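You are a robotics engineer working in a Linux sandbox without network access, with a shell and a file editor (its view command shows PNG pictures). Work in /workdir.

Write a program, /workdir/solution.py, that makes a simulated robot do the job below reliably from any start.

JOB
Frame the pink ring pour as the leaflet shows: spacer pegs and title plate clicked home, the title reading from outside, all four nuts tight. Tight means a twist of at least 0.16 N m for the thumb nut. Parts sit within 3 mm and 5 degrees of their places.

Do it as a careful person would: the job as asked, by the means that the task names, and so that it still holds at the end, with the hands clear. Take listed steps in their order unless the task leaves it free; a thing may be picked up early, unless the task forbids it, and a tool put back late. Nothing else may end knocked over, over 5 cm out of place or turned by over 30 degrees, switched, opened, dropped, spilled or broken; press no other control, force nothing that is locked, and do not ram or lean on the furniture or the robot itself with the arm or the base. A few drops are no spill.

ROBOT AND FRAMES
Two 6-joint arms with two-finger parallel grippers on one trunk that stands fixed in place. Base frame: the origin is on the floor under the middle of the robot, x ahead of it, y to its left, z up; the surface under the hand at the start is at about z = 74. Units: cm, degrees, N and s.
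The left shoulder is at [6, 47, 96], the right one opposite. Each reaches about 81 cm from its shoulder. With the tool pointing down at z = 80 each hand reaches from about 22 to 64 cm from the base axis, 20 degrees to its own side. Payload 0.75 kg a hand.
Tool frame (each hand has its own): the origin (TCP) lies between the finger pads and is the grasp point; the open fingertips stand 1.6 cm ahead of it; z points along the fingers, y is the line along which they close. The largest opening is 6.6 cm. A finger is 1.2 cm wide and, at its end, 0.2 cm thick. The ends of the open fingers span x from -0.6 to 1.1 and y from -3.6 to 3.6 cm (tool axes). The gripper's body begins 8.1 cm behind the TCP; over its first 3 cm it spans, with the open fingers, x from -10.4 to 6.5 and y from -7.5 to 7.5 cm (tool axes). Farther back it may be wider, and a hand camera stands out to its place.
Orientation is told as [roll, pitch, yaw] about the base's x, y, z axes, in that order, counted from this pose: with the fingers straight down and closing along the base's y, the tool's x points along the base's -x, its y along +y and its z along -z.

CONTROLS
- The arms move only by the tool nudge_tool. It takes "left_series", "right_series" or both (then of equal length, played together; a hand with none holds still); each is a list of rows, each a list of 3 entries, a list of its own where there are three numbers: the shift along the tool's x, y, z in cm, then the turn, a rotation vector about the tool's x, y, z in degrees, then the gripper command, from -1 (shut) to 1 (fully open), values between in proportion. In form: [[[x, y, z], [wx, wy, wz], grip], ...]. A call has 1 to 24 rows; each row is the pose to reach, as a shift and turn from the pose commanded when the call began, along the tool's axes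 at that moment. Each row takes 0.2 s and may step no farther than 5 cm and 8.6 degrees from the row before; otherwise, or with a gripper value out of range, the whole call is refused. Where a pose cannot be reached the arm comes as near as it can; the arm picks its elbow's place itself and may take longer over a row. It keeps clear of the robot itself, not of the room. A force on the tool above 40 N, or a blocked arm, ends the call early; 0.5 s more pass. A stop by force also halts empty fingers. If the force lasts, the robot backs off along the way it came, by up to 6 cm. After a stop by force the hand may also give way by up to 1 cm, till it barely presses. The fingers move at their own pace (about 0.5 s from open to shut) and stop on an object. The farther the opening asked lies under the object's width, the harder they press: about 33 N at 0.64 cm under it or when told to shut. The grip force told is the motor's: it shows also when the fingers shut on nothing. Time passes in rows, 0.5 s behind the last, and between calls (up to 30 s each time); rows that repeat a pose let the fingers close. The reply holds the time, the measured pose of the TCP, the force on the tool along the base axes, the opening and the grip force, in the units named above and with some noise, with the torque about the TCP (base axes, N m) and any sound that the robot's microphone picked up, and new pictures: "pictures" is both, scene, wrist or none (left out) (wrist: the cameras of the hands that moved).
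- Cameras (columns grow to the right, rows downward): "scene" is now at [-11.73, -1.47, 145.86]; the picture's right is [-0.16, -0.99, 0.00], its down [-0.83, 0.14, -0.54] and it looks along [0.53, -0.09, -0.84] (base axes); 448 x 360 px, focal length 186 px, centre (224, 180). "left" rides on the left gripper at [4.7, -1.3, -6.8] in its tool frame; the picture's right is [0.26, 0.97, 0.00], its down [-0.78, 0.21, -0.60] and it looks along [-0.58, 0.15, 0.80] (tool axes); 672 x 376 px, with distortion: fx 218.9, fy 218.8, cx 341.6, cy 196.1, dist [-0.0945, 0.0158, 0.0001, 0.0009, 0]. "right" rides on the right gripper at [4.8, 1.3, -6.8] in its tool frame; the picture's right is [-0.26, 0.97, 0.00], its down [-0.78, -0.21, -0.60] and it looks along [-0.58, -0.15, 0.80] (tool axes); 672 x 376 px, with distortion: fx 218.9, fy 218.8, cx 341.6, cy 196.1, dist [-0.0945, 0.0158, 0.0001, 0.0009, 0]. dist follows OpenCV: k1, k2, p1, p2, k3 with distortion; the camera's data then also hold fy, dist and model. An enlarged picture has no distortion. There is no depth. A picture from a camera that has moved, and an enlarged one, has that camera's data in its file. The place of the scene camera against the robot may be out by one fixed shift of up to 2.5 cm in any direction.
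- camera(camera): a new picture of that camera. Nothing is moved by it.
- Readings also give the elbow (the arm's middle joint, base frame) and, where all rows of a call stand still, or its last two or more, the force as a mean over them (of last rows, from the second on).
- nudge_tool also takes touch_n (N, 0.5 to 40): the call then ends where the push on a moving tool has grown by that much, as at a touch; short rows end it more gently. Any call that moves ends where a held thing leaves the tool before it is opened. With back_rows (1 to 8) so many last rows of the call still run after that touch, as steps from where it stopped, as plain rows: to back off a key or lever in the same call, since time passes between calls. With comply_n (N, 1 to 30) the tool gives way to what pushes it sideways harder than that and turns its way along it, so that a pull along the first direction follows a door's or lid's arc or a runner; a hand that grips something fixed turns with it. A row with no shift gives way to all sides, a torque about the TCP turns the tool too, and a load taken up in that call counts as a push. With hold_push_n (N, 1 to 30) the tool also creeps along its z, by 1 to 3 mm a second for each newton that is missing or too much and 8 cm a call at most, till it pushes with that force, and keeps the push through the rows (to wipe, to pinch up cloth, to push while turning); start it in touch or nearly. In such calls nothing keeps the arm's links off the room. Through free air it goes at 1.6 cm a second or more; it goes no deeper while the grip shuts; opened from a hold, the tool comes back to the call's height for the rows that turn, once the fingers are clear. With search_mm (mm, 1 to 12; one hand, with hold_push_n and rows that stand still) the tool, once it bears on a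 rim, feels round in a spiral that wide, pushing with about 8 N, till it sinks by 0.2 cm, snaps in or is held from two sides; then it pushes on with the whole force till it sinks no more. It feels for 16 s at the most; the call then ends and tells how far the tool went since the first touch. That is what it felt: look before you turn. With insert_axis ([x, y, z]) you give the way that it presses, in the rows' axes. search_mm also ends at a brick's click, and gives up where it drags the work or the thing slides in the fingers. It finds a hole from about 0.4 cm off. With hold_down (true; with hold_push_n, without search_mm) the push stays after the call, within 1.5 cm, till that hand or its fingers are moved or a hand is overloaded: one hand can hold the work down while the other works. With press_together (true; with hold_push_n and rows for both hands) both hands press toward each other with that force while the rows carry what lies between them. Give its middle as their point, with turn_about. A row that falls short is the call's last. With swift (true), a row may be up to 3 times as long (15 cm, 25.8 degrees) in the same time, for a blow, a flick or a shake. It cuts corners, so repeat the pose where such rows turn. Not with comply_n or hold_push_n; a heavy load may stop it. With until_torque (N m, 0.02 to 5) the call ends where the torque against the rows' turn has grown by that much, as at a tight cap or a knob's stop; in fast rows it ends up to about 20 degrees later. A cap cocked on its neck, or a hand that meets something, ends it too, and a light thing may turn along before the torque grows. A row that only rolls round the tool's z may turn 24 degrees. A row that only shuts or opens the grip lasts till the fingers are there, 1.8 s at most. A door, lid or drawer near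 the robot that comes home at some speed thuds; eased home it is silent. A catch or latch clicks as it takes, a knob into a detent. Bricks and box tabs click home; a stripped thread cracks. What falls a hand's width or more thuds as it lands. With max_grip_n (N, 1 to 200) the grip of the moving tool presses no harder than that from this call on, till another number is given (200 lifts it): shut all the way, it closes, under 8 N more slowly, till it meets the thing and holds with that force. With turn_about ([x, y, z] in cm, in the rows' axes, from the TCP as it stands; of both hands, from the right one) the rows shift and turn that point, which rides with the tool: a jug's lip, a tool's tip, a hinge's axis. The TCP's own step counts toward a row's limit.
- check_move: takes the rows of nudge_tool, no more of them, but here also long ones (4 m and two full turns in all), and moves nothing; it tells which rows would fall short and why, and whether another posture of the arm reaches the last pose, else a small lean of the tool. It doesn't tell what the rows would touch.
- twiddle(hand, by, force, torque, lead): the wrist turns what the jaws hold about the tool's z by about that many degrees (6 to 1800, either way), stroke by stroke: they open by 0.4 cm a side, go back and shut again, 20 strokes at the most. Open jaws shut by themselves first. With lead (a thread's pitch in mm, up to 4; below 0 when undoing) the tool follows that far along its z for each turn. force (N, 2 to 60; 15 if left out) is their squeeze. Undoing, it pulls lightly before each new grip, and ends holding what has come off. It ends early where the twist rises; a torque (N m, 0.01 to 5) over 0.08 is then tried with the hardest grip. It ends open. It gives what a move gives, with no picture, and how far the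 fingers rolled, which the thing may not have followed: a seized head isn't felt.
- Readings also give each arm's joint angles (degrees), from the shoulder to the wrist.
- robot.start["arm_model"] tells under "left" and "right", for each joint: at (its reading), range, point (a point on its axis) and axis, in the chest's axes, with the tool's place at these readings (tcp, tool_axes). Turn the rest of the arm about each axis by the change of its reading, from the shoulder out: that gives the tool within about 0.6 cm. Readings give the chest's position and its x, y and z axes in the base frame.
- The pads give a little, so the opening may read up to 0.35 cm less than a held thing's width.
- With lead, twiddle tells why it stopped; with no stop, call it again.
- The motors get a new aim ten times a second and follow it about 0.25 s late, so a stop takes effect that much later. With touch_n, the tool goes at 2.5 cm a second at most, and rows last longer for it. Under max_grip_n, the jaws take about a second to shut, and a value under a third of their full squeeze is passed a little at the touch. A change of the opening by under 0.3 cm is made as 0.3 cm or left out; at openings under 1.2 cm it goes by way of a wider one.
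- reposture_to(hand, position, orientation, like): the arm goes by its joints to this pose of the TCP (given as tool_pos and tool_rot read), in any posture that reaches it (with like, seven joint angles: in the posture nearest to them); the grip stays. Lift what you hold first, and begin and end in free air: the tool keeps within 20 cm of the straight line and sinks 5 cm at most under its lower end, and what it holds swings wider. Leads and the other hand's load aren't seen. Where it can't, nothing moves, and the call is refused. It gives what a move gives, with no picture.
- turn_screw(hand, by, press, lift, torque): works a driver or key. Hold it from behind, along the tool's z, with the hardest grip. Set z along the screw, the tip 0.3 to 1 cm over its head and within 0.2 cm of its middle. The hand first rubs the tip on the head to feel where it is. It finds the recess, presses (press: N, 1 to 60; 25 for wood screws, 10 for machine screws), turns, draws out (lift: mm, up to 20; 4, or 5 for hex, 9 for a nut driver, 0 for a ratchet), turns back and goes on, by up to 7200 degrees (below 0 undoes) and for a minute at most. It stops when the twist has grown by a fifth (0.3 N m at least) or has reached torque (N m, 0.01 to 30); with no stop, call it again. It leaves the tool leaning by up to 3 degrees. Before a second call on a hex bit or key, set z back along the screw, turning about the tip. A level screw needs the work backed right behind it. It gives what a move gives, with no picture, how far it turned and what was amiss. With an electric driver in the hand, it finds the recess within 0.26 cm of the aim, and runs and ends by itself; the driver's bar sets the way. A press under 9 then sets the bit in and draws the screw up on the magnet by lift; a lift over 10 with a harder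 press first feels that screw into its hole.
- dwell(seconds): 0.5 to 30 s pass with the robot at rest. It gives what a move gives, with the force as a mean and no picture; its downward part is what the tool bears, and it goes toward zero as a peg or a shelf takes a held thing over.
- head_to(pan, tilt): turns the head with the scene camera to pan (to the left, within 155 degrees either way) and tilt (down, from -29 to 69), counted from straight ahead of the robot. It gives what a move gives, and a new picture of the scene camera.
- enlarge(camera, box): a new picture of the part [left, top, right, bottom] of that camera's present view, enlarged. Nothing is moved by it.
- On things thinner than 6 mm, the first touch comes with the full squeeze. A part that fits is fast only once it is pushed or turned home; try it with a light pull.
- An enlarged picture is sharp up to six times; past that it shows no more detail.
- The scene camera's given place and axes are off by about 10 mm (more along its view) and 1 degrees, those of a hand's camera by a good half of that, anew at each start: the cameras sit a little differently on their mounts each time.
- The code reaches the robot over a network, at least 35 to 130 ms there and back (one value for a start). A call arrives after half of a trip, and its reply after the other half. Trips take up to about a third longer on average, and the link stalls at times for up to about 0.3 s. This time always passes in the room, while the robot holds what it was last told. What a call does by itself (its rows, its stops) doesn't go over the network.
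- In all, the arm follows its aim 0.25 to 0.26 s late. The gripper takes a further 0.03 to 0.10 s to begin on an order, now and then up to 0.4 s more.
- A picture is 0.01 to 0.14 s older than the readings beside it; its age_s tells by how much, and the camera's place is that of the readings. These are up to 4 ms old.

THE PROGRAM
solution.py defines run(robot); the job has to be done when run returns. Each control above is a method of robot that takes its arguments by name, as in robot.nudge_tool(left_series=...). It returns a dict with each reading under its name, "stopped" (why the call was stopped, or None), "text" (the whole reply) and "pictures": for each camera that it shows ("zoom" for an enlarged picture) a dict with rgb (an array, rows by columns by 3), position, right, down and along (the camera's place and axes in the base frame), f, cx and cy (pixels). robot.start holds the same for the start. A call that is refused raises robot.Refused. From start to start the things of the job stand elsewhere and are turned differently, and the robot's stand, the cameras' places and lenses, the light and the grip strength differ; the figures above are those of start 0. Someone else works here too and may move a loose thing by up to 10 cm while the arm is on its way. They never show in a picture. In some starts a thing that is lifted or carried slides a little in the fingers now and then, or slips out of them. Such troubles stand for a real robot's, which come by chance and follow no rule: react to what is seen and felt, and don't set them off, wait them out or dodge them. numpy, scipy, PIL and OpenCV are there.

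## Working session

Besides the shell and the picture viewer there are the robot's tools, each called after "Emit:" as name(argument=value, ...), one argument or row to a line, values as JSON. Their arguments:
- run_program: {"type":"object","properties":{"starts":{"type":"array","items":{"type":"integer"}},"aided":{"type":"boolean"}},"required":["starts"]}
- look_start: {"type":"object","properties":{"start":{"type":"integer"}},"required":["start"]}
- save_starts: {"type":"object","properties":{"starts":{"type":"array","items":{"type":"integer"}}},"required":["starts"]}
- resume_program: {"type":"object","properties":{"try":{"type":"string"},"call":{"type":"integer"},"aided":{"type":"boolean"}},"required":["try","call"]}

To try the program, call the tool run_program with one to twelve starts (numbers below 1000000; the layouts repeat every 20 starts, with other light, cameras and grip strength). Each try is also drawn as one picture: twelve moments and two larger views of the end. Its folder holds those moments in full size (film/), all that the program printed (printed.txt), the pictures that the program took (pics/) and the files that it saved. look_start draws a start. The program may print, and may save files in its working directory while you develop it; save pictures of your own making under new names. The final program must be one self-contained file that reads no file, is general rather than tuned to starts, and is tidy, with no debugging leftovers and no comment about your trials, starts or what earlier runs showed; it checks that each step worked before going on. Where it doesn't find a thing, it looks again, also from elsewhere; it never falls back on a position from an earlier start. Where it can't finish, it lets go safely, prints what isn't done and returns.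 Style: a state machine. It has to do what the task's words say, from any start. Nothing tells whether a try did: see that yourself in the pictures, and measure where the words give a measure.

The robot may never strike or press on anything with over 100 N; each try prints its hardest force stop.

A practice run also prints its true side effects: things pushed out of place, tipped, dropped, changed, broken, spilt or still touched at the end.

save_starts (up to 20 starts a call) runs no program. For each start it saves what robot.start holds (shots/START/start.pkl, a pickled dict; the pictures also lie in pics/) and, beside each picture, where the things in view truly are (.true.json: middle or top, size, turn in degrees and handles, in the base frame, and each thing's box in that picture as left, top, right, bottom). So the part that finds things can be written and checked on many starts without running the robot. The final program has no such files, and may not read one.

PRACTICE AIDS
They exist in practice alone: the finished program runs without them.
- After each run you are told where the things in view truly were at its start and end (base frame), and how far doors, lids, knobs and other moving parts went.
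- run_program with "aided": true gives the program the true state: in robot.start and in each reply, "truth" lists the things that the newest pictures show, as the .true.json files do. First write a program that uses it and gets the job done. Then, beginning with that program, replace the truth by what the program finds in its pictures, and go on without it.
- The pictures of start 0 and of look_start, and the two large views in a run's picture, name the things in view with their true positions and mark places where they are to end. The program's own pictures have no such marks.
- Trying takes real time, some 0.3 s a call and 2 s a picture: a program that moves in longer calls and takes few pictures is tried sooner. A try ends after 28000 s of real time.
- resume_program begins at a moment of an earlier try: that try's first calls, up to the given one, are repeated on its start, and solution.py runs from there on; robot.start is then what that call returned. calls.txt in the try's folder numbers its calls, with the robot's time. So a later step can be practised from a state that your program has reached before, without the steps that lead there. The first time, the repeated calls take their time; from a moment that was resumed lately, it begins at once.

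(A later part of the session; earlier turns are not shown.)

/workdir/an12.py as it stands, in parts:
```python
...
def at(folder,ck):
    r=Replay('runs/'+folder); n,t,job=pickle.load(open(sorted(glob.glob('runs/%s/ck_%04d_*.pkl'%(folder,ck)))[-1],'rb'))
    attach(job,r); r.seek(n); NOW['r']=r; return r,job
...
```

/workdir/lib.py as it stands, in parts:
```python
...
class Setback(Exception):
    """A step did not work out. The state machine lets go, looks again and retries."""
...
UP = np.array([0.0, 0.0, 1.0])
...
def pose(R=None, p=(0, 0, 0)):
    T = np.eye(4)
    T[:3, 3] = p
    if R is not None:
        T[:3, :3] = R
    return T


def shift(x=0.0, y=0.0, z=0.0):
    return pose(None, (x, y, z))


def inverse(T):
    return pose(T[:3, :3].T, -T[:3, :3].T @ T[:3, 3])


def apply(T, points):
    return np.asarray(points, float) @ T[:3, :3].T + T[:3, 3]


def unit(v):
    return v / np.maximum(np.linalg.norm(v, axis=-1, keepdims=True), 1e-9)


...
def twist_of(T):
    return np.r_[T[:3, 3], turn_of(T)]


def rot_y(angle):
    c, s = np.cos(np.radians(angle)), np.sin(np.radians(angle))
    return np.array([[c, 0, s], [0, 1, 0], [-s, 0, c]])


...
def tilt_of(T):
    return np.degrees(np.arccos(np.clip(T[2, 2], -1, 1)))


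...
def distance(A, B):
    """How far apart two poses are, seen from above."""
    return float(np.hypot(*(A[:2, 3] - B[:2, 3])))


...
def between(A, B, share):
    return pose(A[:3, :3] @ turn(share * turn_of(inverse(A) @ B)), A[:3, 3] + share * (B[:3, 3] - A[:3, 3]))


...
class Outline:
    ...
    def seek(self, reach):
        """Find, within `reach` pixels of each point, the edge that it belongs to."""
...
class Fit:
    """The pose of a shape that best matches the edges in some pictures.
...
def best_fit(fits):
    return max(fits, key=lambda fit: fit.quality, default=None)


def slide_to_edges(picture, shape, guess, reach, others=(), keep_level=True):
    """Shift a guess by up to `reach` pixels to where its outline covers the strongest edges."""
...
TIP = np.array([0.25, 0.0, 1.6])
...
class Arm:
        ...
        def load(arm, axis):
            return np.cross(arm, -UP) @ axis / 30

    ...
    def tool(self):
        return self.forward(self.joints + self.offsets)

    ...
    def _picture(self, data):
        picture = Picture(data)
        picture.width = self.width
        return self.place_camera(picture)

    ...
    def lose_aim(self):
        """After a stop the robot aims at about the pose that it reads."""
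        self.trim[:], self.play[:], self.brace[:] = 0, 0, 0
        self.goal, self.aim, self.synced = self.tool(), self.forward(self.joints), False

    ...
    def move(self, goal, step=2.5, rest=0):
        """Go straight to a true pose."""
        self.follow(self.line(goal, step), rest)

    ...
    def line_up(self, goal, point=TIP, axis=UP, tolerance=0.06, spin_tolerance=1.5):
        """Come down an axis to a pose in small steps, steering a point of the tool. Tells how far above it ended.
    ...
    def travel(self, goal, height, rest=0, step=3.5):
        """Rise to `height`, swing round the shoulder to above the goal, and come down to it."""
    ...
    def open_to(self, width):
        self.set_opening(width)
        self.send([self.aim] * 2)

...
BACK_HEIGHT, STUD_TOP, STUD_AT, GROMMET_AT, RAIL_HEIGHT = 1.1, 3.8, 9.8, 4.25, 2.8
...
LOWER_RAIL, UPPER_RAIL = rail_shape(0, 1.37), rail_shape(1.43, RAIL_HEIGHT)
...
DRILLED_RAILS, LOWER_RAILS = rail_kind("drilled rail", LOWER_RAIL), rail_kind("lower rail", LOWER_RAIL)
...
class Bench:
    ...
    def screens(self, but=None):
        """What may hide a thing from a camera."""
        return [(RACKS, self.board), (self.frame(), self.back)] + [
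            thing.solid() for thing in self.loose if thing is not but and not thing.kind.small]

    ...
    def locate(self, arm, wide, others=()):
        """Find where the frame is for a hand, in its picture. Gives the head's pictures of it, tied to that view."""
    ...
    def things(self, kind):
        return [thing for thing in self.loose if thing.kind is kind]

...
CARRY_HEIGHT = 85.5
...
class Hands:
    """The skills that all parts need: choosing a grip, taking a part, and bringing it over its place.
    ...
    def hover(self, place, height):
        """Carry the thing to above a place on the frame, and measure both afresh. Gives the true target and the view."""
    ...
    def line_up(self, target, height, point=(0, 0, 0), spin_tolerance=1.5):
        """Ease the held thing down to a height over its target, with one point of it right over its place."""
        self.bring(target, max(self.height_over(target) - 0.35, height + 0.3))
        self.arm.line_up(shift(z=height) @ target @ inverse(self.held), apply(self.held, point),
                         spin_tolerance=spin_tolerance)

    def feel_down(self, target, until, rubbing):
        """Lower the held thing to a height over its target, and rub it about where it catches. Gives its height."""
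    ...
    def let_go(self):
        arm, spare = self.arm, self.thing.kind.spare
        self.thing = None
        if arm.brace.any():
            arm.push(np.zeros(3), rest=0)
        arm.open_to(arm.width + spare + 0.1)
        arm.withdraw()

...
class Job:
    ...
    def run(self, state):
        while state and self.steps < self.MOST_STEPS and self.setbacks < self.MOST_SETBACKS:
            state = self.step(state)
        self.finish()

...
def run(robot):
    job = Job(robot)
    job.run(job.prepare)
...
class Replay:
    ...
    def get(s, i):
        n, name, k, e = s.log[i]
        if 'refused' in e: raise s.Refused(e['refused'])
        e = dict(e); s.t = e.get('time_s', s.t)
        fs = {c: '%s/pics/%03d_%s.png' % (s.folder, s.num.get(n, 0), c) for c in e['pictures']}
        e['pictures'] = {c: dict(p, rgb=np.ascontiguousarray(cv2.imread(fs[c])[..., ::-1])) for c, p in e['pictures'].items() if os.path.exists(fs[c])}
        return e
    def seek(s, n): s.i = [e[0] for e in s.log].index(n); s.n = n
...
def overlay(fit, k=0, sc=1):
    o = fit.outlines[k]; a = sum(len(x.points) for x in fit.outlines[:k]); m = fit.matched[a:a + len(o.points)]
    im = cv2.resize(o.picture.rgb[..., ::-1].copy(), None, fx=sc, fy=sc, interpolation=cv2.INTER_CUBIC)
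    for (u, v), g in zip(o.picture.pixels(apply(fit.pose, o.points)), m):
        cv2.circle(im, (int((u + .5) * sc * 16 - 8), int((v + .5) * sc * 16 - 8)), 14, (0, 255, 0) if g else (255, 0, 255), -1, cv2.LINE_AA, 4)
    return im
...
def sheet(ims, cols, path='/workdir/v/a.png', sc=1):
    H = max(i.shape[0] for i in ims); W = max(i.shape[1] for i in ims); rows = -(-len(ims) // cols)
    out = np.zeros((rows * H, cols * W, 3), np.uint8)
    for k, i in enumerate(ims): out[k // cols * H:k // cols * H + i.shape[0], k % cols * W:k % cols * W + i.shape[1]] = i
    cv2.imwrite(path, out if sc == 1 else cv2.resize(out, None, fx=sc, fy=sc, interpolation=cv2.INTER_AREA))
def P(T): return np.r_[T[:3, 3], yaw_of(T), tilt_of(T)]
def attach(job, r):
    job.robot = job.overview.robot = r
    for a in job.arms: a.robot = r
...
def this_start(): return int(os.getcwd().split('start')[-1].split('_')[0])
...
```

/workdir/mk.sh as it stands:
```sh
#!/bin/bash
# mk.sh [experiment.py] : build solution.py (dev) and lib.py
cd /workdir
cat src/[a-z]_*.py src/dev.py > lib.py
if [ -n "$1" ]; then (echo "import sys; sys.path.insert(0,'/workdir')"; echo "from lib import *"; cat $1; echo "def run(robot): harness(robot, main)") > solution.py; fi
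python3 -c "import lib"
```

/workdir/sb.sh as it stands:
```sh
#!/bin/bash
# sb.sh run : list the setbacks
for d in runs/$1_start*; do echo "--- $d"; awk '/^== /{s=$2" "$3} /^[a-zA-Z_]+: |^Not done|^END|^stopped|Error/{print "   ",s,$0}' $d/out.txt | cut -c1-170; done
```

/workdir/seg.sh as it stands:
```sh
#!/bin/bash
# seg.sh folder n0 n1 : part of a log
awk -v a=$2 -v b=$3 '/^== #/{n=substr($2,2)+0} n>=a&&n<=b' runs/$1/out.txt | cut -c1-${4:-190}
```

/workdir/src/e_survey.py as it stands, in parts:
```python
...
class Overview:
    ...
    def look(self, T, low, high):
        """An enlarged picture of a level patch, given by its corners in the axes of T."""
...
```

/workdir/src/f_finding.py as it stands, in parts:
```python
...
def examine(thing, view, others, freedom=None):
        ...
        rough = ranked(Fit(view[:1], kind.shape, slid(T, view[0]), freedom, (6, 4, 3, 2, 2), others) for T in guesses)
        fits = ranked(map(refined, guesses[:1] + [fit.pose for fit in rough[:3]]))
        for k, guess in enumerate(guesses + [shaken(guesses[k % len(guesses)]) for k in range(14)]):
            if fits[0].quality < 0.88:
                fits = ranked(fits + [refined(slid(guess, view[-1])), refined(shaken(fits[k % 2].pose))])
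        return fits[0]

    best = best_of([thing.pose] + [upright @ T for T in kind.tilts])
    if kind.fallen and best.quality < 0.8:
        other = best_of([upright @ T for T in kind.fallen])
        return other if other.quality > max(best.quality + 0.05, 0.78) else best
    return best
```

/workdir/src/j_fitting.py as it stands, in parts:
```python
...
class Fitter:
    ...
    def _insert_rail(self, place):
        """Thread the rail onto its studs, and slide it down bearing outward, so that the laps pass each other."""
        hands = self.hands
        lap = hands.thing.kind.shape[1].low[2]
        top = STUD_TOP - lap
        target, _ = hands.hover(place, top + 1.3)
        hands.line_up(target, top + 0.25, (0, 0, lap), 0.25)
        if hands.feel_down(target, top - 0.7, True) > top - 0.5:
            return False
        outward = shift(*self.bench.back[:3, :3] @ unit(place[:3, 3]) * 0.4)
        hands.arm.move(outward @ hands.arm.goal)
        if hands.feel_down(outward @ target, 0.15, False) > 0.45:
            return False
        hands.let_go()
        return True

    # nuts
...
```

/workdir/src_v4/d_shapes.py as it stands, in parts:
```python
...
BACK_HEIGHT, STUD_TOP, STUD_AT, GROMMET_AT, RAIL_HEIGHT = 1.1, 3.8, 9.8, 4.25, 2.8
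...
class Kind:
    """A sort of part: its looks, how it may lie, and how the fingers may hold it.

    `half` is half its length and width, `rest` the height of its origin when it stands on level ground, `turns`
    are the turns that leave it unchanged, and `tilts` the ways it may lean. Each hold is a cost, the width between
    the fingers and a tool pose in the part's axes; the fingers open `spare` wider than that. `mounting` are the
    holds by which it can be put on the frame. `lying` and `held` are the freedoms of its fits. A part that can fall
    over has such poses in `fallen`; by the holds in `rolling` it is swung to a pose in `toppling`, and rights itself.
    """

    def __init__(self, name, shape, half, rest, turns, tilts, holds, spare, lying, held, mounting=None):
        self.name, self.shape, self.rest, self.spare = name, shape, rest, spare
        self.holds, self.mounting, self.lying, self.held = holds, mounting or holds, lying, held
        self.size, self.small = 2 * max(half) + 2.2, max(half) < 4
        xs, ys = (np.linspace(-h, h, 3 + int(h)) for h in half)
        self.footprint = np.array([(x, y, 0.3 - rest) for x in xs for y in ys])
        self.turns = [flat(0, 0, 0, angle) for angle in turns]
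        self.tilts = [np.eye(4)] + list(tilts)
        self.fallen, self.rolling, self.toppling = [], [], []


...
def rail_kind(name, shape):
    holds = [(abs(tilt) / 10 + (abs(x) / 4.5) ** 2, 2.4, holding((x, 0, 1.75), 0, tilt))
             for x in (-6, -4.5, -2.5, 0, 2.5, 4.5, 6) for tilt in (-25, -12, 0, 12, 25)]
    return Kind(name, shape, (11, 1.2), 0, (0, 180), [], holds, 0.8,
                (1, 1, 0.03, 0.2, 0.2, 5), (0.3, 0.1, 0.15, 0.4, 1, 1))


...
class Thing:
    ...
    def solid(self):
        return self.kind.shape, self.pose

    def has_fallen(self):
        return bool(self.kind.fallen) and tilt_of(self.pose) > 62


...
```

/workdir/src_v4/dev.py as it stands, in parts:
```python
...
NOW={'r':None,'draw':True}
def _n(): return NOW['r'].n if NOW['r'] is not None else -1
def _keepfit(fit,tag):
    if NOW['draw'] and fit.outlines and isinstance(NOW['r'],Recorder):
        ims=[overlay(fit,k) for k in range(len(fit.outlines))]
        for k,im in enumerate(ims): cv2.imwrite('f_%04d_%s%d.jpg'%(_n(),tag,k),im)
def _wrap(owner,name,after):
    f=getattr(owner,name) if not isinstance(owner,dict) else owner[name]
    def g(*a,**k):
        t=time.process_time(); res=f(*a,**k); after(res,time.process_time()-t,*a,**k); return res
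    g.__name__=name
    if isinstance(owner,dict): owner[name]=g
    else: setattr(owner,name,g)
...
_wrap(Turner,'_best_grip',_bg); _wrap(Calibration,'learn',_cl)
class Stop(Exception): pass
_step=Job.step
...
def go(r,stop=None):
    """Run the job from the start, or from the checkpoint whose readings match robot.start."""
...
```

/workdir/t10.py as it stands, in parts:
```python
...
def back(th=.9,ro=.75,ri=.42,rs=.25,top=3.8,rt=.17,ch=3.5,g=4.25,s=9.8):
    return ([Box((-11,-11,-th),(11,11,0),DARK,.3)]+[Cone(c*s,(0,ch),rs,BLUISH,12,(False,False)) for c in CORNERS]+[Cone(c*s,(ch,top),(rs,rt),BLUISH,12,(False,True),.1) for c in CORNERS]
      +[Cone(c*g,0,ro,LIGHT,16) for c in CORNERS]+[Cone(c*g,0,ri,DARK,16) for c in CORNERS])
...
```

Emit:
resume_program(
  try="036_start33",
  call=548,
)

```text
start 33: the program ran to its end; ended at 928 s after 40 calls; force stops 0; side effects: none; picture: runs/038_start33/film.png
truly, at the start (base frame, cm): frame back middle [46.8, -11.0, 77.0], turned -90.0 degrees; pink ring pour middle [49.8, 12.5, 77.9], turned -90.0 degrees; drilled rail middle [43.8, -37.0, 76.0], turned -180.0 degrees; plain rail middle [48.7, -27.0, 76.0], turned -180.0 degrees; plain rail middle [48.7, -32.6, 76.0], turned -180.0 degrees; plain rail middle [48.7, -43.8, 76.0], turned -180.0 degrees; spacer peg middle [44.8, 24.4, 75.9], turned 30.0 degrees; spacer peg middle [32.7, 28.2, 75.3], turned -152.0 degrees; spacer peg middle [30.6, 11.8, 75.9], turned -145.0 degrees; spacer peg middle [29.9, 17.1, 75.9], turned -178.0 degrees; thumb nut middle [30.9, -24.0, 75.2], turned 10.0 degrees; thumb nut middle [34.7, -47.7, 75.2], turned 175.0 degrees; thumb nut middle [29.3, -14.5, 75.2], turned -48.0 degrees; thumb nut middle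 [29.3, -39.8, 75.2], turned 180.0 degrees; title plate middle [31.0, 0.5, 75.1], turned 71.0 degrees; framing work board middle [45.0, -11.0, 75.5], turned -90.0 degrees
truly, at the end (base frame, cm): frame back middle [47.1, -10.3, 77.0], turned 91.0 degrees; pink ring pour middle [47.1, -10.3, 77.4], turned 91.0 degrees; drilled rail middle [56.9, -10.0, 77.1], turned 92.0 degrees; plain rail middle [37.3, -10.6, 77.1], turned 91.0 degrees; plain rail middle [47.4, -20.1, 77.2], turned -179.0 degrees; plain rail middle [46.9, -0.4, 77.1], turned -179.0 degrees; thumb nut middle [34.7, -47.7, 75.2], turned 175.0 degrees; thumb nut middle [37.6, -20.3, 79.1], turned -68.0 degrees; thumb nut middle [29.3, -39.8, 75.2], turned 180.0 degrees; title plate middle [31.0, 0.5, 75.1], turned 71.0 degrees; framing work board middle [45.0, -11.0, 75.5], turned -90.0 degrees; leaflet middle [76.7, -7.2, 87.3], turned -82.0 degrees
back 0.16 from -18.2   j -21.7 w 1.76 G 27.3 T 0.17 stopped in row 3  []
fwd 0.22 from -21.5   j -4.8 w 1.78 G 26.8 T 0.0 stopped in row 7  []
back 0.18 from -5.0   j -13.1 w 1.76 G 27.7 T 0.08 stopped in row 5  []
fwd 0.22 from -12.8   j 25.4 w 1.73 G 26.7 T 0.22  []
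back 0.2 from 26.6   j 22.3 w 1.81 G 26.9 T 0.13 stopped in row 3  []
fwd 0.22 from 22.5   j 61.4 w 1.38 G 26.4 T 0.11  []
fwd 0.25 from 62.0   j 82.4 w 1.65 G 27.1 T -0.25 stopped in row 9  []
fwd 0.28 from 82.1   j 85.5 w 1.65 G 27.1 T -0.25 stopped in row 3  []
fwd 0.31 from 84.8   j 88.3 w 1.65 G 27.3 T -0.49 stopped in row 3  []
fwd 0.34 from 87.7   j 93.1 w 1.66 G 27.0 T -0.05 stopped in row 3  []
fwd 0.38 from 93.1   j 131.5 w 0.62 G 27.1 T 0.09  []
fwd 0.42 from 131.9   j 144.9 w 0.0 G 20.1 T -0.04 stopped in row 5  []
back 0.16 from 144.7   j 129.3 w 0.0 G 22.0 T -0.1  []
   j 129.0 w 3.6 G 0.1 T -0.02  []
```

```bash
cd /workdir && ./seg.sh 036_start39 215 300 170 | head -70; cat an12.py
```

```text
== #219 329s choose
  plan 0.2s back [46.95  4.47 75.81  0.34  0.  ] seat 5 stay True
== #219 329s take
  examine drilled rail #222 q 0.92 [ 49.17 -23.04  74.66  -0.05   1.09] (was [ 49.13 -22.98  74.65   0.01   0.23]) 0.2s
  grasp right #228 tip [ 46.67 -22.95  76.38] miss [0.01 0.06 0.05] rot [-0.19  0.08  0.1 ] F [1.9 1.  5.3] w 2.38
== #229 347s insert
  watch #233 True [46.94  4.47 75.81  0.29  0.  ] 0.0s
  locate #233 [47.18  4.52 75.77  0.21  0.24] d [ 0.25  0.05 -0.03  0.04  0.24 -0.08]
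  held #233 True [ -2.26   0.03   2.82   0.62 178.93  -0.98] w 2.38
    bring #234 h 5.27 -> 5.28 F [ -6.3 -10.8  -1. ]
  lineup 3.81 #243 tip [37.34  2.   80.88] miss [-0.05  0.02 -0.31] rot [-0.26 -0.04 -0.1 ] F [1.2 3.7 4.8] w 2.38
    rub #244 r 0.35 tip [37.44  1.93 80.41] F [-2.2 -0.9  0.6]
    rub #245 r 0.35 tip [37.56  1.68 80.02] F [-2.4 -2.2  0.4]
    feel_down #245 until 3.10 -> 2.94 F [-2.4 -2.2  0.4]
    rub #249 r 0.50 tip [37.54  1.65 79.34] F [ 1.6 -0.5  7.6]
    rub #251 r 0.50 tip [37.68  1.78 79.12] F [ -7.  -12.    9.6]
    rub #253 r 0.50 tip [37.71  1.99 78.66] F [ -5.9 -10.6  11.4]
    rub #255 r 0.50 tip [37.77  2.13 78.3 ] F [ -6.4 -12.8  16.6]
    rub #257 r 0.50 tip [37.78  2.49 77.63] F [ 1.4  1.8 16.9]
    rub #259 r 0.50 tip [37.83  2.66 77.25] F [-4.  -7.5 18.1]
    feel_down #260 until 0.15 -> 0.14 F [-7.  -8.5 22. ]
== #262 423s verify
  watch #264 False [46.94  4.47 75.81  0.29  0.  ] 1.7s
  locate #264 [46.94  4.47 75.81  0.29  0.  ] d [0. 0. 0. 0. 0. 0.]
  measured #264 drilled rail [-0.   -0.21  1.39  0.6   4.38] fast False
== #264 423s verify
  watch #268 True [46.68  4.2  75.81  1.7   0.  ] 0.3s
  locate #268 [46.76  4.22 75.8   1.72  0.07] d [ 0.09  0.02 -0.01  0.07 -0.02  0.02]
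  measured #268 drilled rail None fast False
== #268 434s verify
  watch #271 True [46.66  4.21 75.81  1.77  0.  ] 0.0s
  locate #271 [46.87  4.17 75.8   1.46  0.2 ] d [ 0.21 -0.05 -0.01  0.1   0.17 -0.31]
  measured #271 drilled rail None fast False
verify: the drilled rail is not on its seat
== #271 439s recover
== #272 440s survey
  watch #275 True [46.7   4.21 75.81  1.65  0.  ] 0.0s
  survey 1.8s upper rail [ 49.1 -28.6  -0. ]; upper rail [ 49.1 -17.3   0. ]; lower rail [ 49.1 -11.7   0. ]; drilled rail [ 36.7   3.9 -83.5]; thumb nut [ 29.7 -25.   -0
== #278 446s choose
  plan 0.3s back [46.7   4.21 75.81  1.65  0.  ] seat 5 stay True
== #278 446s take
  examine drilled rail #280 q 0.54 [ 36.06   4.01  74.8  -83.49   0.2 ] (was [ 36.68   3.89  74.83 -83.54   0.21]) 0.8s
take: the drilled rail is not where it was seen
== #280 453s recover
== #281 455s survey
  watch #283 True [46.7   4.21 75.81  1.64  0.  ] 0.0s
  survey 1.8s upper rail [ 49.1 -28.6  -0. ]; upper rail [ 49.1 -17.3   0. ]; lower rail [ 49.2 -11.7   0. ]; drilled rail [ 36.6   4.  -83.5]; thumb nut [ 29.4 -32.6  -0
== #286 458s choose
  plan 0.4s back [46.7   4.21 75.81  1.64  0.  ] seat 5 stay True
== #286 458s take
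  examine drilled rail #289 q 0.76 [ 35.82   4.37  74.99 -84.12   0.96] (was [ 36.64   4.03  74.88 -83.52   0.24]) 0.8s
  examine drilled rail #292 q 0.65 [ 36.27   2.44  74.98 -83.41   0.87] (was [ 35.82   4.37  74.99 -84.12   0.96]) 0.8s
take: the drilled rail is not where it was seen
== #292 477s recover
== #293 478s survey
  watch #295 True [46.71  4.21 75.81  1.63  0.  ] 0.0s
  survey 1.8s upper rail [ 49.1 -28.6  -0. ]; upper rail [ 49.1 -17.3   0. ]; lower rail [ 49.2 -11.7   0. ]; drilled rail [ 36.7   4.1 -83.4]; thumb nut [ 31.7 -17.   -0
== #298 482s choose
  plan 0.4s back [46.71  4.21 75.81  1.63  0.  ] seat 5 stay True
== #298 482s take
  examine drilled rail #301 q 0.81 [ 35.8    4.28  74.95 -84.25   1.38] (was [ 36.66   4.13  74.82 -83.45   0.24]) 0.7s
  examine drilled rail #304 q 0.76 [ 36.19   3.09  75.03 -83.32   0.65] (was [ 35.8    4.28  74.95 -84.25   1.38]) 0.8s
  examine drilled rail #307 q 0.83 [ 36.21   3.92  75.2  -83.55   0.58] (was [ 36.19   3.09  75.03 -83.32   0.65]) 0.9s
  grasp right #312 tip [36.62 -0.47 76.99] miss [-0.08  0.1  -0.07] rot [ 0.28  0.13 -0.  ] F [2.1 3.  4.9] w 2.34
from lib import *
def at(folder,ck):
    r=Replay('runs/'+folder); n,t,job=pickle.load(open(sorted(glob.glob('runs/%s/ck_%04d_*.pkl'%(folder,ck)))[-1],'rb'))
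    attach(job,r); r.seek(n); NOW['r']=r; return r,job
if __name__=='__main__':
  for ck in (334,383,496):
    r,job=at('034_start0',ck); h,b=job.hands,job.bench
    target,view=h.hover(job.place,5.1)
    r.i-=1; r.n-=1; head=b.overhead(h.arm,[h.thing.solid()])[0]
    others=[h.thing.solid()]
    print('rail rel',twist_of(inverse(target)@h.thing.pose))
    for name,pic in (('wrist',view[0]),('head',head)):
        for tag,shape,rest in (('slab+studs',SLAB+STUDS,[(b.frame()[9:],b.back)]),('painting',[s.placed(PAINTING_SEAT.pose) for s in PAINTING],[]),('all',b.frame(),[])):
            f=Fit([pic],shape,b.seen_back,(1,1,.02,.1,.1,2),others=others+rest)
            print(name,tag,'%.2f'%f.quality,f.count,twist_of(inverse(b.seen_back)@f.pose),np.sqrt(np.diag(f.spread)))
        f=Fit([pic],LOWER_RAIL,h.thing.pose,(1,1,.3,1,1,2))
        print(name,'rail','%.2f'%f.quality,f.count,twist_of(inverse(h.thing.pose)@f.pose),np.sqrt(np.diag(f.spread)))
    if ck==334: sheet([drawn(view[0],[(b.frame(),b.seen_back)],2),drawn(head,[(b.frame(),b.seen_back),h.thing.solid()],2)],1)
```

```bash
cd /workdir && cat > an27.py <<'E'
from an12 import *
import lib
r=Replay('runs/036_start39')
ims=[]
for ck,n in ((278,280),(286,289),(286,292),(298,301),(298,304),(298,307)):
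    _,job=at('036_start39',ck); h,b=job.hands,job.bench
    thing=b.things(DRILLED_RAILS)[0]
    r.seek(n); e=r.get(r.i); name=[c for c in e['pictures']][0]
    arm=[a for a in job.arms if a.name==name][0]
    prev=[x for x in r.log[:r.i] if name+'_width' in x[3]][-1][3]; arm.width=prev[name+'_width']
    wide=arm._picture(e['pictures'][name]); others=b.screens(thing)
    res=[]
    t=time.process_time()
    for dz,p in ((0,0),(1.1,0),(0.6,3),(0.6,-3),(1.5,8),(1.5,-8)):
        g=thing.pose@shift(z=dz)@pose(rot_y(p))
        for sl in (0,1):
            gg=slide_to_edges(wide,LOWER_RAIL,g,24,others) if sl else g
            res.append(Fit([wide],LOWER_RAIL,gg,(1,1,0.5,1,3,5),(12,8,5,3,3),others))
    f=best_fit(res); print(n,np.array([x.quality for x in res]),P(f.pose),time.process_time()-t)
    ims.append(overlay(f))
sheet(ims,3,sc=.7)
E
python3 an27.py
```

```text
280 [0.9  0.89 0.91 0.9  0.9  0.9  0.9  0.9  0.9  0.91 0.63 0.69] [ 36.11   3.93  75.81 -83.46   0.35] 0.255853482
289 [0.25 1.   0.99 0.98 0.99 0.98 0.4  0.99 0.45 0.99 0.48 1.  ] [ 36.     3.95  75.68 -83.48   0.71] 0.20520580099999997
292 [0.93 0.93 0.93 0.93 0.93 0.94 0.93 0.93 0.74 0.91 0.6  0.95] [ 36.11   4.04  75.82 -83.47   0.72] 0.25177481199999985
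301 [0.33 0.99 0.97 0.98 0.31 0.98 0.37 0.97 0.44 0.97 0.33 0.99] [ 36.     3.95  75.63 -83.49   0.71] 0.20267298199999995
304 [0.84 1.   0.99 1.   0.86 1.   1.   1.   0.78 1.   0.51 1.  ] [ 36.14   3.87  75.72 -83.44   0.24] 0.20753035000000009
307 [0.92 0.94 0.94 0.94 0.94 0.94 0.92 0.92 0.94 0.88 0.71 0.92] [ 36.17   3.98  75.75 -83.69   1.65] 0.29991562799999993
```

View /workdir/v/a.png

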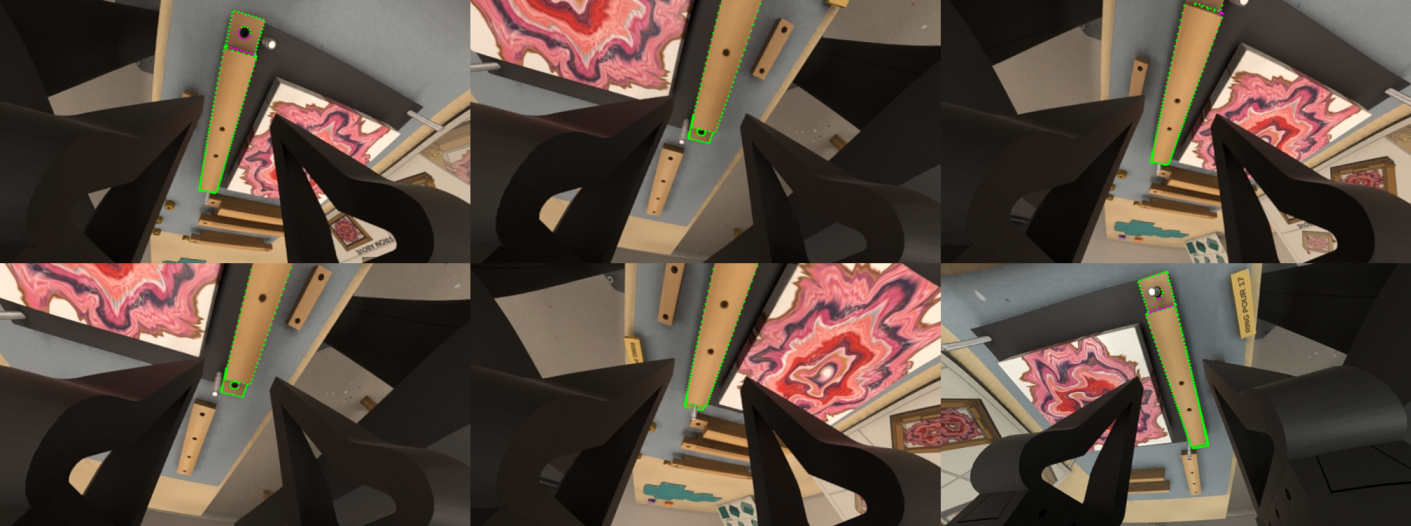

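```bash
cd /workdir && python3 - <<'E'
import re
def sub(f,a,b):
    s=open(f).read(); assert s.count(a)==1,(f,a,s.count(a)); open(f,'w').write(s.replace(a,b))
sub('src/d_shapes.py','''    return Kind(name, shape, (11, 1.2), 0, (0, 180), [], holds, 0.8,
                (1, 1, 0.03, 0.2, 0.2, 5), (0.3, 0.1, 0.15, 0.4, 1, 1))
''','''    kind = Kind(name, shape, (11, 1.2), 0, (0, 180), [], holds, 0.8,
                (1, 1, 0.03, 0.2, 0.2, 5), (0.3, 0.1, 0.15, 0.4, 1, 1))
    kind.fallen = [pose(rot_y(pitch), z * UP) for z, pitch in ((BACK_HEIGHT, 0), (1.5, -8), (1.5, 8))]
    return kind
''')
sub('src/d_shapes.py','return bool(self.kind.fallen) and tilt_of','return bool(self.kind.rolling) and tilt_of')
sub('src/d_shapes.py','''`lying` and `held` are the freedoms of its fits. A part that can fall
    over has such poses in `fallen`; by the holds in `rolling` it is swung to a pose in `toppling`, and rights itself.''',
'''`lying` and `held` are the freedoms of its fits, and `fallen` the
    poses that it may take in a mishap. Held in one of `rolling` and let go in one of `toppling`, it rights itself.''')
sub('src/f_finding.py','''    if kind.fallen and best.quality < 0.8:
        other =''','''    if kind.fallen and best.quality < (0.8 if kind.small else 0.88):
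        freedom = np.maximum(freedom, (0, 0, 0.5, 1, 3, 0))
        other =''')
sub('src/j_fitting.py','''        if hands.feel_down(outward @ target, 0.15, False) > 0.45:
            return False
        hands.let_go()
        return True
''','''        if hands.feel_down(outward @ target, top - 1.5, False) > top - 1.2 or self._has_tipped():
            return False
        if hands.feel_down(outward @ target, 0.15, False) > 0.45:
            return False
        hands.let_go()
        return True

    def _has_tipped(self):
        """Whether the held rail has tipped in the fingers, as it does when one end stays on the tip of its stud."""
        hands, thing, wide = self.hands, self.hands.thing, self.hands.arm.look()
        thing.pose, grip = wide.tool @ hands.held, shift(*apply(inverse(hands.held), TIP))
        view = [wide] + self.bench.locate(hands.arm, wide, [thing.solid()])
        fit = best_fit(Fit(view, thing.kind.shape, thing.pose @ grip @ pose(rot_y(pitch)) @ inverse(grip),
                           (0.3, 0.1, 0.3, 0.4, 3, 1), (12, 8, 5, 3, 3), self.bench.screens()) for pitch in (0, -6, 6))
        tipped = fit.quality > 0.5 and tilt_of(fit.pose) > 3.5
        if tipped:
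            hands.held = inverse(wide.tool) @ fit.pose
        return tipped
''')
sub('src/dev.py','class Stop(Exception): pass','''_bf=best_fit
def best_fit(fits):
    f=_bf(fits); NOW['fit']=f; return f
def _ht(res,t,f):
    fit=NOW['fit']; print('    tipped #%d %s q %.2f tilt %.1f rel %s'%(_n(),res,fit.quality,tilt_of(fit.pose),twist_of(inverse(f.hands.thing.pose)@fit.pose))); _keepfit(fit,'tip')
_wrap(Fitter,'_has_tipped',_ht)
class Stop(Exception): pass''')
E
cat > x3.py <<'E'
def main(r): go(r, stop=lambda job, name: len(job.bench.filled) > 5 or job.setbacks>3)
E
./mk.sh x3.py
```

```text
(no output)
```

Emit:
resume_program(
  try="036_start39",
  call=229,
)

```text
start 39: the program ran to its end; ended at 409 s after 36 calls; force stops 0; side effects: none; picture: runs/039_start39/film.png
truly, at the start (base frame, cm): frame back middle [46.8, 4.0, 77.0], turned -90.0 degrees; pink ring pour middle [49.8, 27.5, 77.9], turned -90.0 degrees; drilled rail middle [48.7, -23.2, 76.0], turned 180.0 degrees; plain rail middle [48.7, -12.0, 76.0], turned 180.0 degrees; plain rail middle [48.7, -17.6, 76.0], turned 180.0 degrees; plain rail middle [48.7, -28.8, 76.0], turned 180.0 degrees; spacer peg middle [29.1, 28.2, 75.9], turned 17.0 degrees; spacer peg middle [32.0, 17.2, 75.9], turned -144.0 degrees; spacer peg middle [40.8, 40.9, 75.9], turned -153.0 degrees; spacer peg middle [29.6, 22.1, 75.9], turned -176.0 degrees; thumb nut middle [29.4, -25.5, 75.2], turned -3.0 degrees; thumb nut middle [37.1, -35.0, 74.9], turned 104.0 degrees; thumb nut middle [29.3, -33.2, 75.2], turned 124.0 degrees; thumb nut middle [31.5, -17.5, 75.2], turned 77.0 degrees; title plate middle [29.1, -3.9, 75.1], turned -78.0 degrees; framing work board middle [45.0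, 4.0, 75.5], turned -90.0 degrees
truly, at the end (base frame, cm): frame back middle [47.1, 4.0, 77.0], turned -90.0 degrees; pink ring pour middle [47.2, 4.1, 77.5], turned -90.0 degrees; drilled rail middle [37.3, 4.1, 77.1], turned -90.0 degrees; plain rail middle [48.7, -12.0, 76.0], turned 180.0 degrees; plain rail middle [48.7, -17.6, 76.0], turned 180.0 degrees; plain rail middle [48.7, -28.8, 76.0], turned 180.0 degrees; spacer peg middle [51.4, -0.2, 76.4], turned 98.0 degrees; spacer peg middle [51.4, 8.3, 76.3], turned 171.0 degrees; spacer peg middle [42.9, 8.3, 76.3], turned 176.0 degrees; spacer peg middle [42.9, -0.2, 76.3], turned 107.0 degrees; title plate middle [29.1, -3.9, 75.1], turned -78.0 degrees; framing work board middle [45.0, 4.0, 75.5], turned -90.0 degrees; leaflet middle [75.2, 3.4, 87.3], turned -89.0 degrees
END steps 27 setbacks 0 t 409 filled 6
```

```bash
cd /workdir && cut -c1-170 runs/039_start39/out.txt
```

```text
resumed from /workdir/runs/036_start39/ck_0229_insert.pkl
== #229 347s insert
  watch #233 True [46.94  4.46 75.81  0.29  0.  ] 0.0s
  locate #233 [47.16  4.48 75.8   0.23  0.19] d [ 0.22  0.01 -0.    0.06  0.19 -0.05]
  held #233 True [ -2.23  -0.01   2.91  -0.14 179.65  -1.31] w 2.38
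    bring #234 h 5.19 -> 5.20 F [-3.3 -7.  -0.4]
  lineup 3.50 #243 tip [37.29  1.96 80.66] miss [-0.06 -0.01 -0.81] rot [-0.58 -0.11 -0.1 ] F [-4.2 -3.9 -1.9] w 2.38
    rub #244 r 0.35 tip [37.51  1.86 80.39] F [3.  5.8 0.2]
    rub #245 r 0.35 tip [37.57  1.72 80.3 ] F [-4.3 -6.1 -0.8]
    rub #246 r 0.50 tip [37.73  1.69 79.95] F [-5.4 -4.6 -0.1]
    feel_down #246 until 3.10 -> 2.79 F [-5.4 -4.6 -0.1]
    feel_down #248 until 2.30 -> 2.28 F [4.8 5.3 0.4]
  watch #250 True [46.9   4.22 75.81  0.06  0.  ] 0.0s
  locate #250 [46.77  4.24 75.76 -0.15  0.2 ] d [-0.13  0.02 -0.04  0.05  0.19 -0.21]
    tipped #250 False q 0.81 tilt 0.7 rel [ 0.05 -0.02 -0.58  0.22 -0.59  0.44]
    rub #257 r 0.50 tip [37.71  1.87 77.36] F [-3.8 -7.5  9. ]
    rub #258 r 0.65 tip [37.69  1.97 77.22] F [ 1.   0.7 14. ]
    feel_down #258 until 0.15 -> 0.06 F [ 1.   0.7 14. ]
== #260 406s verify
  watch #262 True [46.9   4.25 75.81 -0.23  0.  ] 0.0s
  locate #262 [47.05  4.35 75.87  0.18  0.52] d [ 0.15  0.1   0.06 -0.35 -0.39  0.42]
  measured #262 drilled rail [ 0.02 -0.4   0.14 -0.06  0.65] fast False
== #262 406s verify
  watch #265 True [47.51  4.28 75.81  0.09  0.  ] 0.1s
  locate #265 [47.49  4.28 75.82  0.14  0.46] d [-0.02 -0.01  0.02 -0.46  0.03  0.04]
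  measured #265 drilled rail [ 0.06  0.06 -0.09  0.03  0.21] fast False
== #265 409s choose
stopped
END steps 27 setbacks 0 t 409 filled 6
```

```bash
cd /workdir && mkdir -p /tmp/l36 && cp lib36.py /tmp/l36/lib.py && cat > /tmp/l36/mid.py <<'E'
import os; os.chdir('/workdir')
from lib import *
import lib; print(lib.__file__)
r=Replay('runs/036_start39'); n,t,job=pickle.load(open('runs/036_start39/ck_0229_insert.pkl','rb'))
attach(job,r); r.seek(n); NOW['r']=r
hands=job.hands; job.placed=True; job.tries=1
lap=0; top=STUD_TOP
target,_=hands.hover(job.place,top+1.3)
hands.line_up(target,top+0.25,(0,0,lap),0.25)
print(hands.feel_down(target,top-0.7,True), r.n)
pickle.dump((job,target),open('/workdir/mid39.pkl','wb'))
E
python3 /tmp/l36/mid.py
cat > x3.py <<'E'
def main(r):
    job,target=pickle.load(open('/workdir/mid39.pkl','rb')); attach(job,r); r.n=245; NOW['r']=r
    hands=job.hands; top=STUD_TOP; place=job.place
    outward = shift(*job.bench.back[:3, :3] @ unit(place[:3, 3]) * 0.4)
    hands.arm.move(outward @ hands.arm.goal)
    print(hands.feel_down(outward @ target, top - 1.5, False))
    print(job.fitter._has_tipped())
    NOW['stop']=lambda job, name: len(job.bench.filled) > 5 or job.setbacks>3
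    try: job.run(job.insert)
    except Stop: pass
E
./mk.sh x3.py
```

```text
/tmp/l36/lib.py
  watch #233 True [46.94  4.47 75.81  0.29  0.  ] 0.0s
  locate #233 [47.18  4.52 75.77  0.21  0.24] d [ 0.25  0.05 -0.03  0.04  0.24 -0.08]
  held #233 True [ -2.26   0.03   2.82   0.62 178.93  -0.98] w 2.38
    bring #234 h 5.27 -> 5.28 F [ -6.3 -10.8  -1. ]
  lineup 3.81 #243 tip [37.34  2.   80.88] miss [-0.05  0.02 -0.31] rot [-0.26 -0.04 -0.1 ] F [1.2 3.7 4.8] w 2.38
    rub #244 r 0.35 tip [37.44  1.93 80.41] F [-2.2 -0.9  0.6]
    rub #245 r 0.35 tip [37.56  1.68 80.02] F [-2.4 -2.2  0.4]
    feel_down #245 until 3.10 -> 2.94 F [-2.4 -2.2  0.4]
2.9407238082692544 245
```

Emit:
resume_program(
  try="036_start39",
  call=245,
)

```text
start 39: the program ran to its end; ended at 432 s after 38 calls; force stops 0; side effects: none; picture: runs/040_start39/film.png
truly, at the start (base frame, cm): frame back middle [46.8, 4.0, 77.0], turned -90.0 degrees; pink ring pour middle [49.8, 27.5, 77.9], turned -90.0 degrees; drilled rail middle [48.7, -23.2, 76.0], turned 180.0 degrees; plain rail middle [48.7, -12.0, 76.0], turned 180.0 degrees; plain rail middle [48.7, -17.6, 76.0], turned 180.0 degrees; plain rail middle [48.7, -28.8, 76.0], turned 180.0 degrees; spacer peg middle [29.1, 28.2, 75.9], turned 17.0 degrees; spacer peg middle [32.0, 17.2, 75.9], turned -144.0 degrees; spacer peg middle [40.8, 40.9, 75.9], turned -153.0 degrees; spacer peg middle [29.6, 22.1, 75.9], turned -176.0 degrees; thumb nut middle [29.4, -25.5, 75.2], turned -3.0 degrees; thumb nut middle [37.1, -35.0, 74.9], turned 104.0 degrees; thumb nut middle [29.3, -33.2, 75.2], turned 124.0 degrees; thumb nut middle [31.5, -17.5, 75.2], turned 77.0 degrees; title plate middle [29.1,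 -3.9, 75.1], turned -78.0 degrees; framing work board middle [45.0, 4.0, 75.5], turned -90.0 degrees
truly, at the end (base frame, cm): frame back middle [46.2, 3.8, 77.0], turned -89.0 degrees; pink ring pour middle [46.2, 3.8, 77.5], turned -90.0 degrees; drilled rail middle [36.4, 3.7, 77.1], turned -89.0 degrees; plain rail middle [48.8, -12.0, 76.0], turned 180.0 degrees; plain rail middle [48.8, -17.6, 76.0], turned 180.0 degrees; plain rail middle [48.8, -28.8, 76.0], turned 180.0 degrees; title plate middle [29.1, -3.9, 75.1], turned -78.0 degrees; framing work board middle [45.0, 4.0, 75.5], turned -90.0 degrees; leaflet middle [75.2, 3.4, 87.3], turned -89.0 degrees
```

```bash
cd /workdir && cut -c1-170 runs/040_start39/out.txt
```

```text
    rub #249 r 0.50 tip [37.53  1.72 79.33] F [-0.8 -4.3  4.6]
    feel_down #249 until 2.30 -> 2.25 F [-0.8 -4.3  4.6]
2.25439651896329
  watch #251 True [47.11  4.54 75.81  0.54  0.  ] 0.0s
  locate #251 [47.21  4.58 75.8   0.14  0.23] d [ 0.11  0.04 -0.   -0.   -0.23 -0.4 ]
    tipped #251 True q 0.90 tilt 9.0 rel [ 0.32 -0.04  0.02  0.25 -8.93 -0.12]
True
== #251 384s insert
  watch #254 True [47.06  4.57 75.81  0.3   0.  ] 0.0s
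  locate #254 [47.25  4.6  75.75  0.41  0.16] d [ 0.2   0.03 -0.06  0.11  0.13  0.11]
  held #254 True [ -2.54  -0.01   2.46   0.17 167.89  -0.94] w 2.38
    bring #255 h 4.92 -> 4.76 F [-2.2 -3.4  0.1]
  lineup 4.03 #265 tip [36.98  1.28 81.22] miss [-0.46 -0.7  -0.21] rot [ 2.47 -1.93 -0.22] F [-3.3 -5.5  0.2] w 2.38
    rub #266 r 0.35 tip [36.98  1.26 81.18] F [-2.6 -5.4  3.2]
    rub #267 r 0.50 tip [36.93  1.34 81.16] F [-2.9 -2.2  7.9]
    rub #268 r 0.65 tip [36.85  1.29 79.97] F [-4.  -5.3  0.8]
    feel_down #268 until 3.10 -> 2.78 F [-4.  -5.3  0.8]
    feel_down #271 until 2.30 -> 1.87 F [0.8 1.7 1.5]
  watch #273 True [45.99  4.01 75.81  1.02  0.  ] 0.2s
  locate #273 [45.85  4.06 75.77  1.13  0.15] d [-0.14  0.06 -0.04 -0.05  0.14  0.11]
    tipped #273 False q 0.73 tilt 1.7 rel [-0.13 -0.02 -0.69 -0.04  2.44  0.55]
    #276 424s nudge_tool: right hand out of reach, approached as far as the arm can: row 3 (row 3: joint 2 at its end (1 is at the shoulder); short by 0.4 cm and 0.0 degr
insert: the right arm was stopped: out of reach
== #276 424s recover
== #280 429s verify
  watch #283 True [46.55  4.02 75.81  0.97  0.  ] 0.2s
  locate #283 [46.53  4.   75.78  0.68  0.06] d [-0.02 -0.02 -0.02  0.01 -0.06 -0.29]
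  measured #283 drilled rail [ 0.05 -0.1  -0.11  0.3   0.95] fast False
== #283 432s choose
```

```bash
cd /workdir && grep -h -i "left the\|slid\|slipp\|thud" runs/03[4-6]_start*/out.txt | cut -c1-200 | sed 's/#[0-9]* [0-9]*s//' | sort | uniq -c | sort -rn | head -20; grep -l -i "left the\|leaves\|no longer" runs/03[4-6]_start*/out.txt; ./sb.sh 036 | cut -c1-150 | head -60
```

```text
      2 take: the right arm was stopped: stopped in row 3 (right hand): the held thing left the tool; the commanded pose is now the measured one
      2      nudge_tool: stopped in row 3 (right hand): the held thing left the tool; the commanded pose is now the measured one
      2      nudge_tool: stopped in row 21 (right hand): the held thing left the tool; the commanded pose is now the measured one
      2      nudge_tool: stopped in row 12 (right hand): the held thing left the tool; the commanded pose is now the measured one
      1 insert: the right arm was stopped: stopped in row 5 (right hand): the held thing left the tool; the commanded pose is now the measured one
      1 insert: the right arm was stopped: stopped in row 4 (right hand): the held thing left the tool; the commanded pose is now the measured one
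      1 insert: the right arm was stopped: stopped in row 21 (right hand): the held thing left the tool; the commanded pose is now the measured one
      1 insert: the right arm was stopped: stopped in row 19 (right hand): the held thing left the tool; the commanded pose is now the measured one
      1 insert: the right arm was stopped: stopped in row 12 (right hand): the held thing left the tool; the commanded pose is now the measured one
      1 insert: the right arm was stopped: stopped in row 11 (right hand): the held thing left the tool; the commanded pose is now the measured one
      1 insert: the right arm was stopped: stopped in row 1 (right hand): the held thing left the tool; the commanded pose is now the measured one
      1 fasten: the right arm was stopped: stopped in row 22 (right hand): the held thing left the tool; the commanded pose is now the measured one
      1 fasten: the right arm was stopped: stopped in row 21 (right hand): the held thing left the tool; the commanded pose is now the measured one
      1 fasten: the right arm was stopped: stopped in row 16 (right hand): the held thing left the tool; the commanded pose is now the measured one
      1 fasten: the right arm was stopped: stopped in row 12 (right hand): the held thing left the tool; the commanded pose is now the measured one
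      1      nudge_tool: stopped in row 5 (right hand): the held thing left the tool; the commanded pose is now the measured one
      1      nudge_tool: stopped in row 4 (right hand): the held thing left the tool; the commanded pose is now the measured one
      1      nudge_tool: stopped in row 22 (right hand): the held thing left the tool; the commanded pose is now the measured one
      1      nudge_tool: stopped in row 19 (right hand): the held thing left the tool; the commanded pose is now the measured one
      1      nudge_tool: stopped in row 16 (right hand): the held thing left the tool; the commanded pose is now the measured one
runs/034_start0/out.txt
runs/034_start6/out.txt
runs/034_start8/out.txt
runs/035_start22/out.txt
runs/035_start25/out.txt
runs/035_start26/out.txt
runs/035_start30/out.txt
runs/036_start42/out.txt
--- runs/036_start23
    #987 1577s END steps 88 setbacks 0 t 1584 filled 14
--- runs/036_start27
    #146 220s relay: the fingers missed the spacer peg
    #1124 1848s insert: the title plate does not go in
    #1262 2050s END steps 108 setbacks 2 t 2057 filled 14
--- runs/036_start28
    #1084 1692s END steps 89 setbacks 0 t 1700 filled 14
--- runs/036_start31
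    #0 0s prepare: the frame back is not to be seen
    #7 9s prepare: the frame back is not to be seen
    #1082 1706s END steps 92 setbacks 2 t 1715 filled 14
--- runs/036_start32
    #995 1598s END steps 83 setbacks 0 t 1607 filled 14
--- runs/036_start33
    #118 187s take: the fingers missed the spacer peg
    #1023 1633s END steps 93 setbacks 1 t 1640 filled 14
--- runs/036_start36
    #179 255s take: the spacer peg is not where it was seen
    #1040 1659s END steps 94 setbacks 1 t 1666 filled 14
--- runs/036_start39
    #268 434s verify: the drilled rail is not on its seat
    #278 446s take: the drilled rail is not where it was seen
    #286 458s take: the drilled rail is not where it was seen
    #1124 1786s END steps 103 setbacks 3 t 1794 filled 14
--- runs/036_start42
    #576 945s insert: the right arm was stopped: stopped in row 11 (right hand): the held thing left the tool; the commanded pose is now the measured 
    #1069 1752s END steps 91 setbacks 1 t 1761 filled 14
--- runs/036_start45
    #182 278s fasten: no hand reaches the title plate on the frame
    #189 286s fasten: no hand reaches the title plate on the frame
    #196 295s fasten: no hand reaches the title plate on the frame
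    #203 303s fasten: no hand reaches the title plate on the frame
    #210 311s fasten: no hand reaches the title plate on the frame
    #217 318s fasten: no hand reaches the title plate on the frame
    #224 326s fasten: no hand reaches the title plate on the frame
    #231 333s fasten: no hand reaches the title plate on the frame
    #238 340s fasten: no hand reaches the title plate on the frame
    #245 347s fasten: no hand reaches the title plate on the frame
    #252 354s fasten: no hand reaches the title plate on the frame
    #336 487s take: the drilled rail is not where it was seen
    #1182 1842s END steps 129 setbacks 12 t 1850 filled 14
--- runs/036_start55
    #1108 1657s END steps 89 setbacks 0 t 1665 filled 14
--- runs/036_start58
    #54 90s take: the fingers missed the spacer peg
    #162 249s take: the spacer peg is not where it was seen
    #173 268s take: the fingers do not get down round the spacer peg
    #184 287s recover: the left arm was stopped: stopped in row 1 (left hand): the force on the tool passed its limit at 40 N (the readings are from a
    #1135 1768s END steps 106 setbacks 4 t 1777 filled 14
```

```bash
cd /workdir && cat > x4.py <<'E'
LEFT={}
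_carry=Hands.carry
RNG=np.random.default_rng(1)
def carry(h,target,height):
    k=h.thing.kind
    if LEFT.get(k.name,0)>0 and height>1.6:
        LEFT[k.name]-=1
        a=h.arm; goal=shift(z=height)@target@inverse(h.held)
        T=between(a.goal,goal,RNG.uniform(0,0.8)); T[2,3]=CARRY_HEIGHT-RNG.uniform(0,4)*(distance(T,a.goal)<6)
        a.travel(T,T[2,3]); a.open_to(a.width+1); a.open_to(0)
        print('DROP',k.name,P(a.tool()@h.held)); print('DROP',k.name,P(a.tool()@h.held),file=sys.__stdout__)
        a.lose_aim(); raise Setback('dropped')
    return _carry(h,target,height)
Hands.carry=carry
def main(r):
    global RNG
    RNG=np.random.default_rng(this_start())
    LEFT.update({'spacer peg':3})
    go(r, stop=lambda job, name: len(job.bench.filled if job.bench else [])>3 or job.setbacks>12 or r.t>900)
E
./mk.sh x4.py
```

```text
(no output)
```

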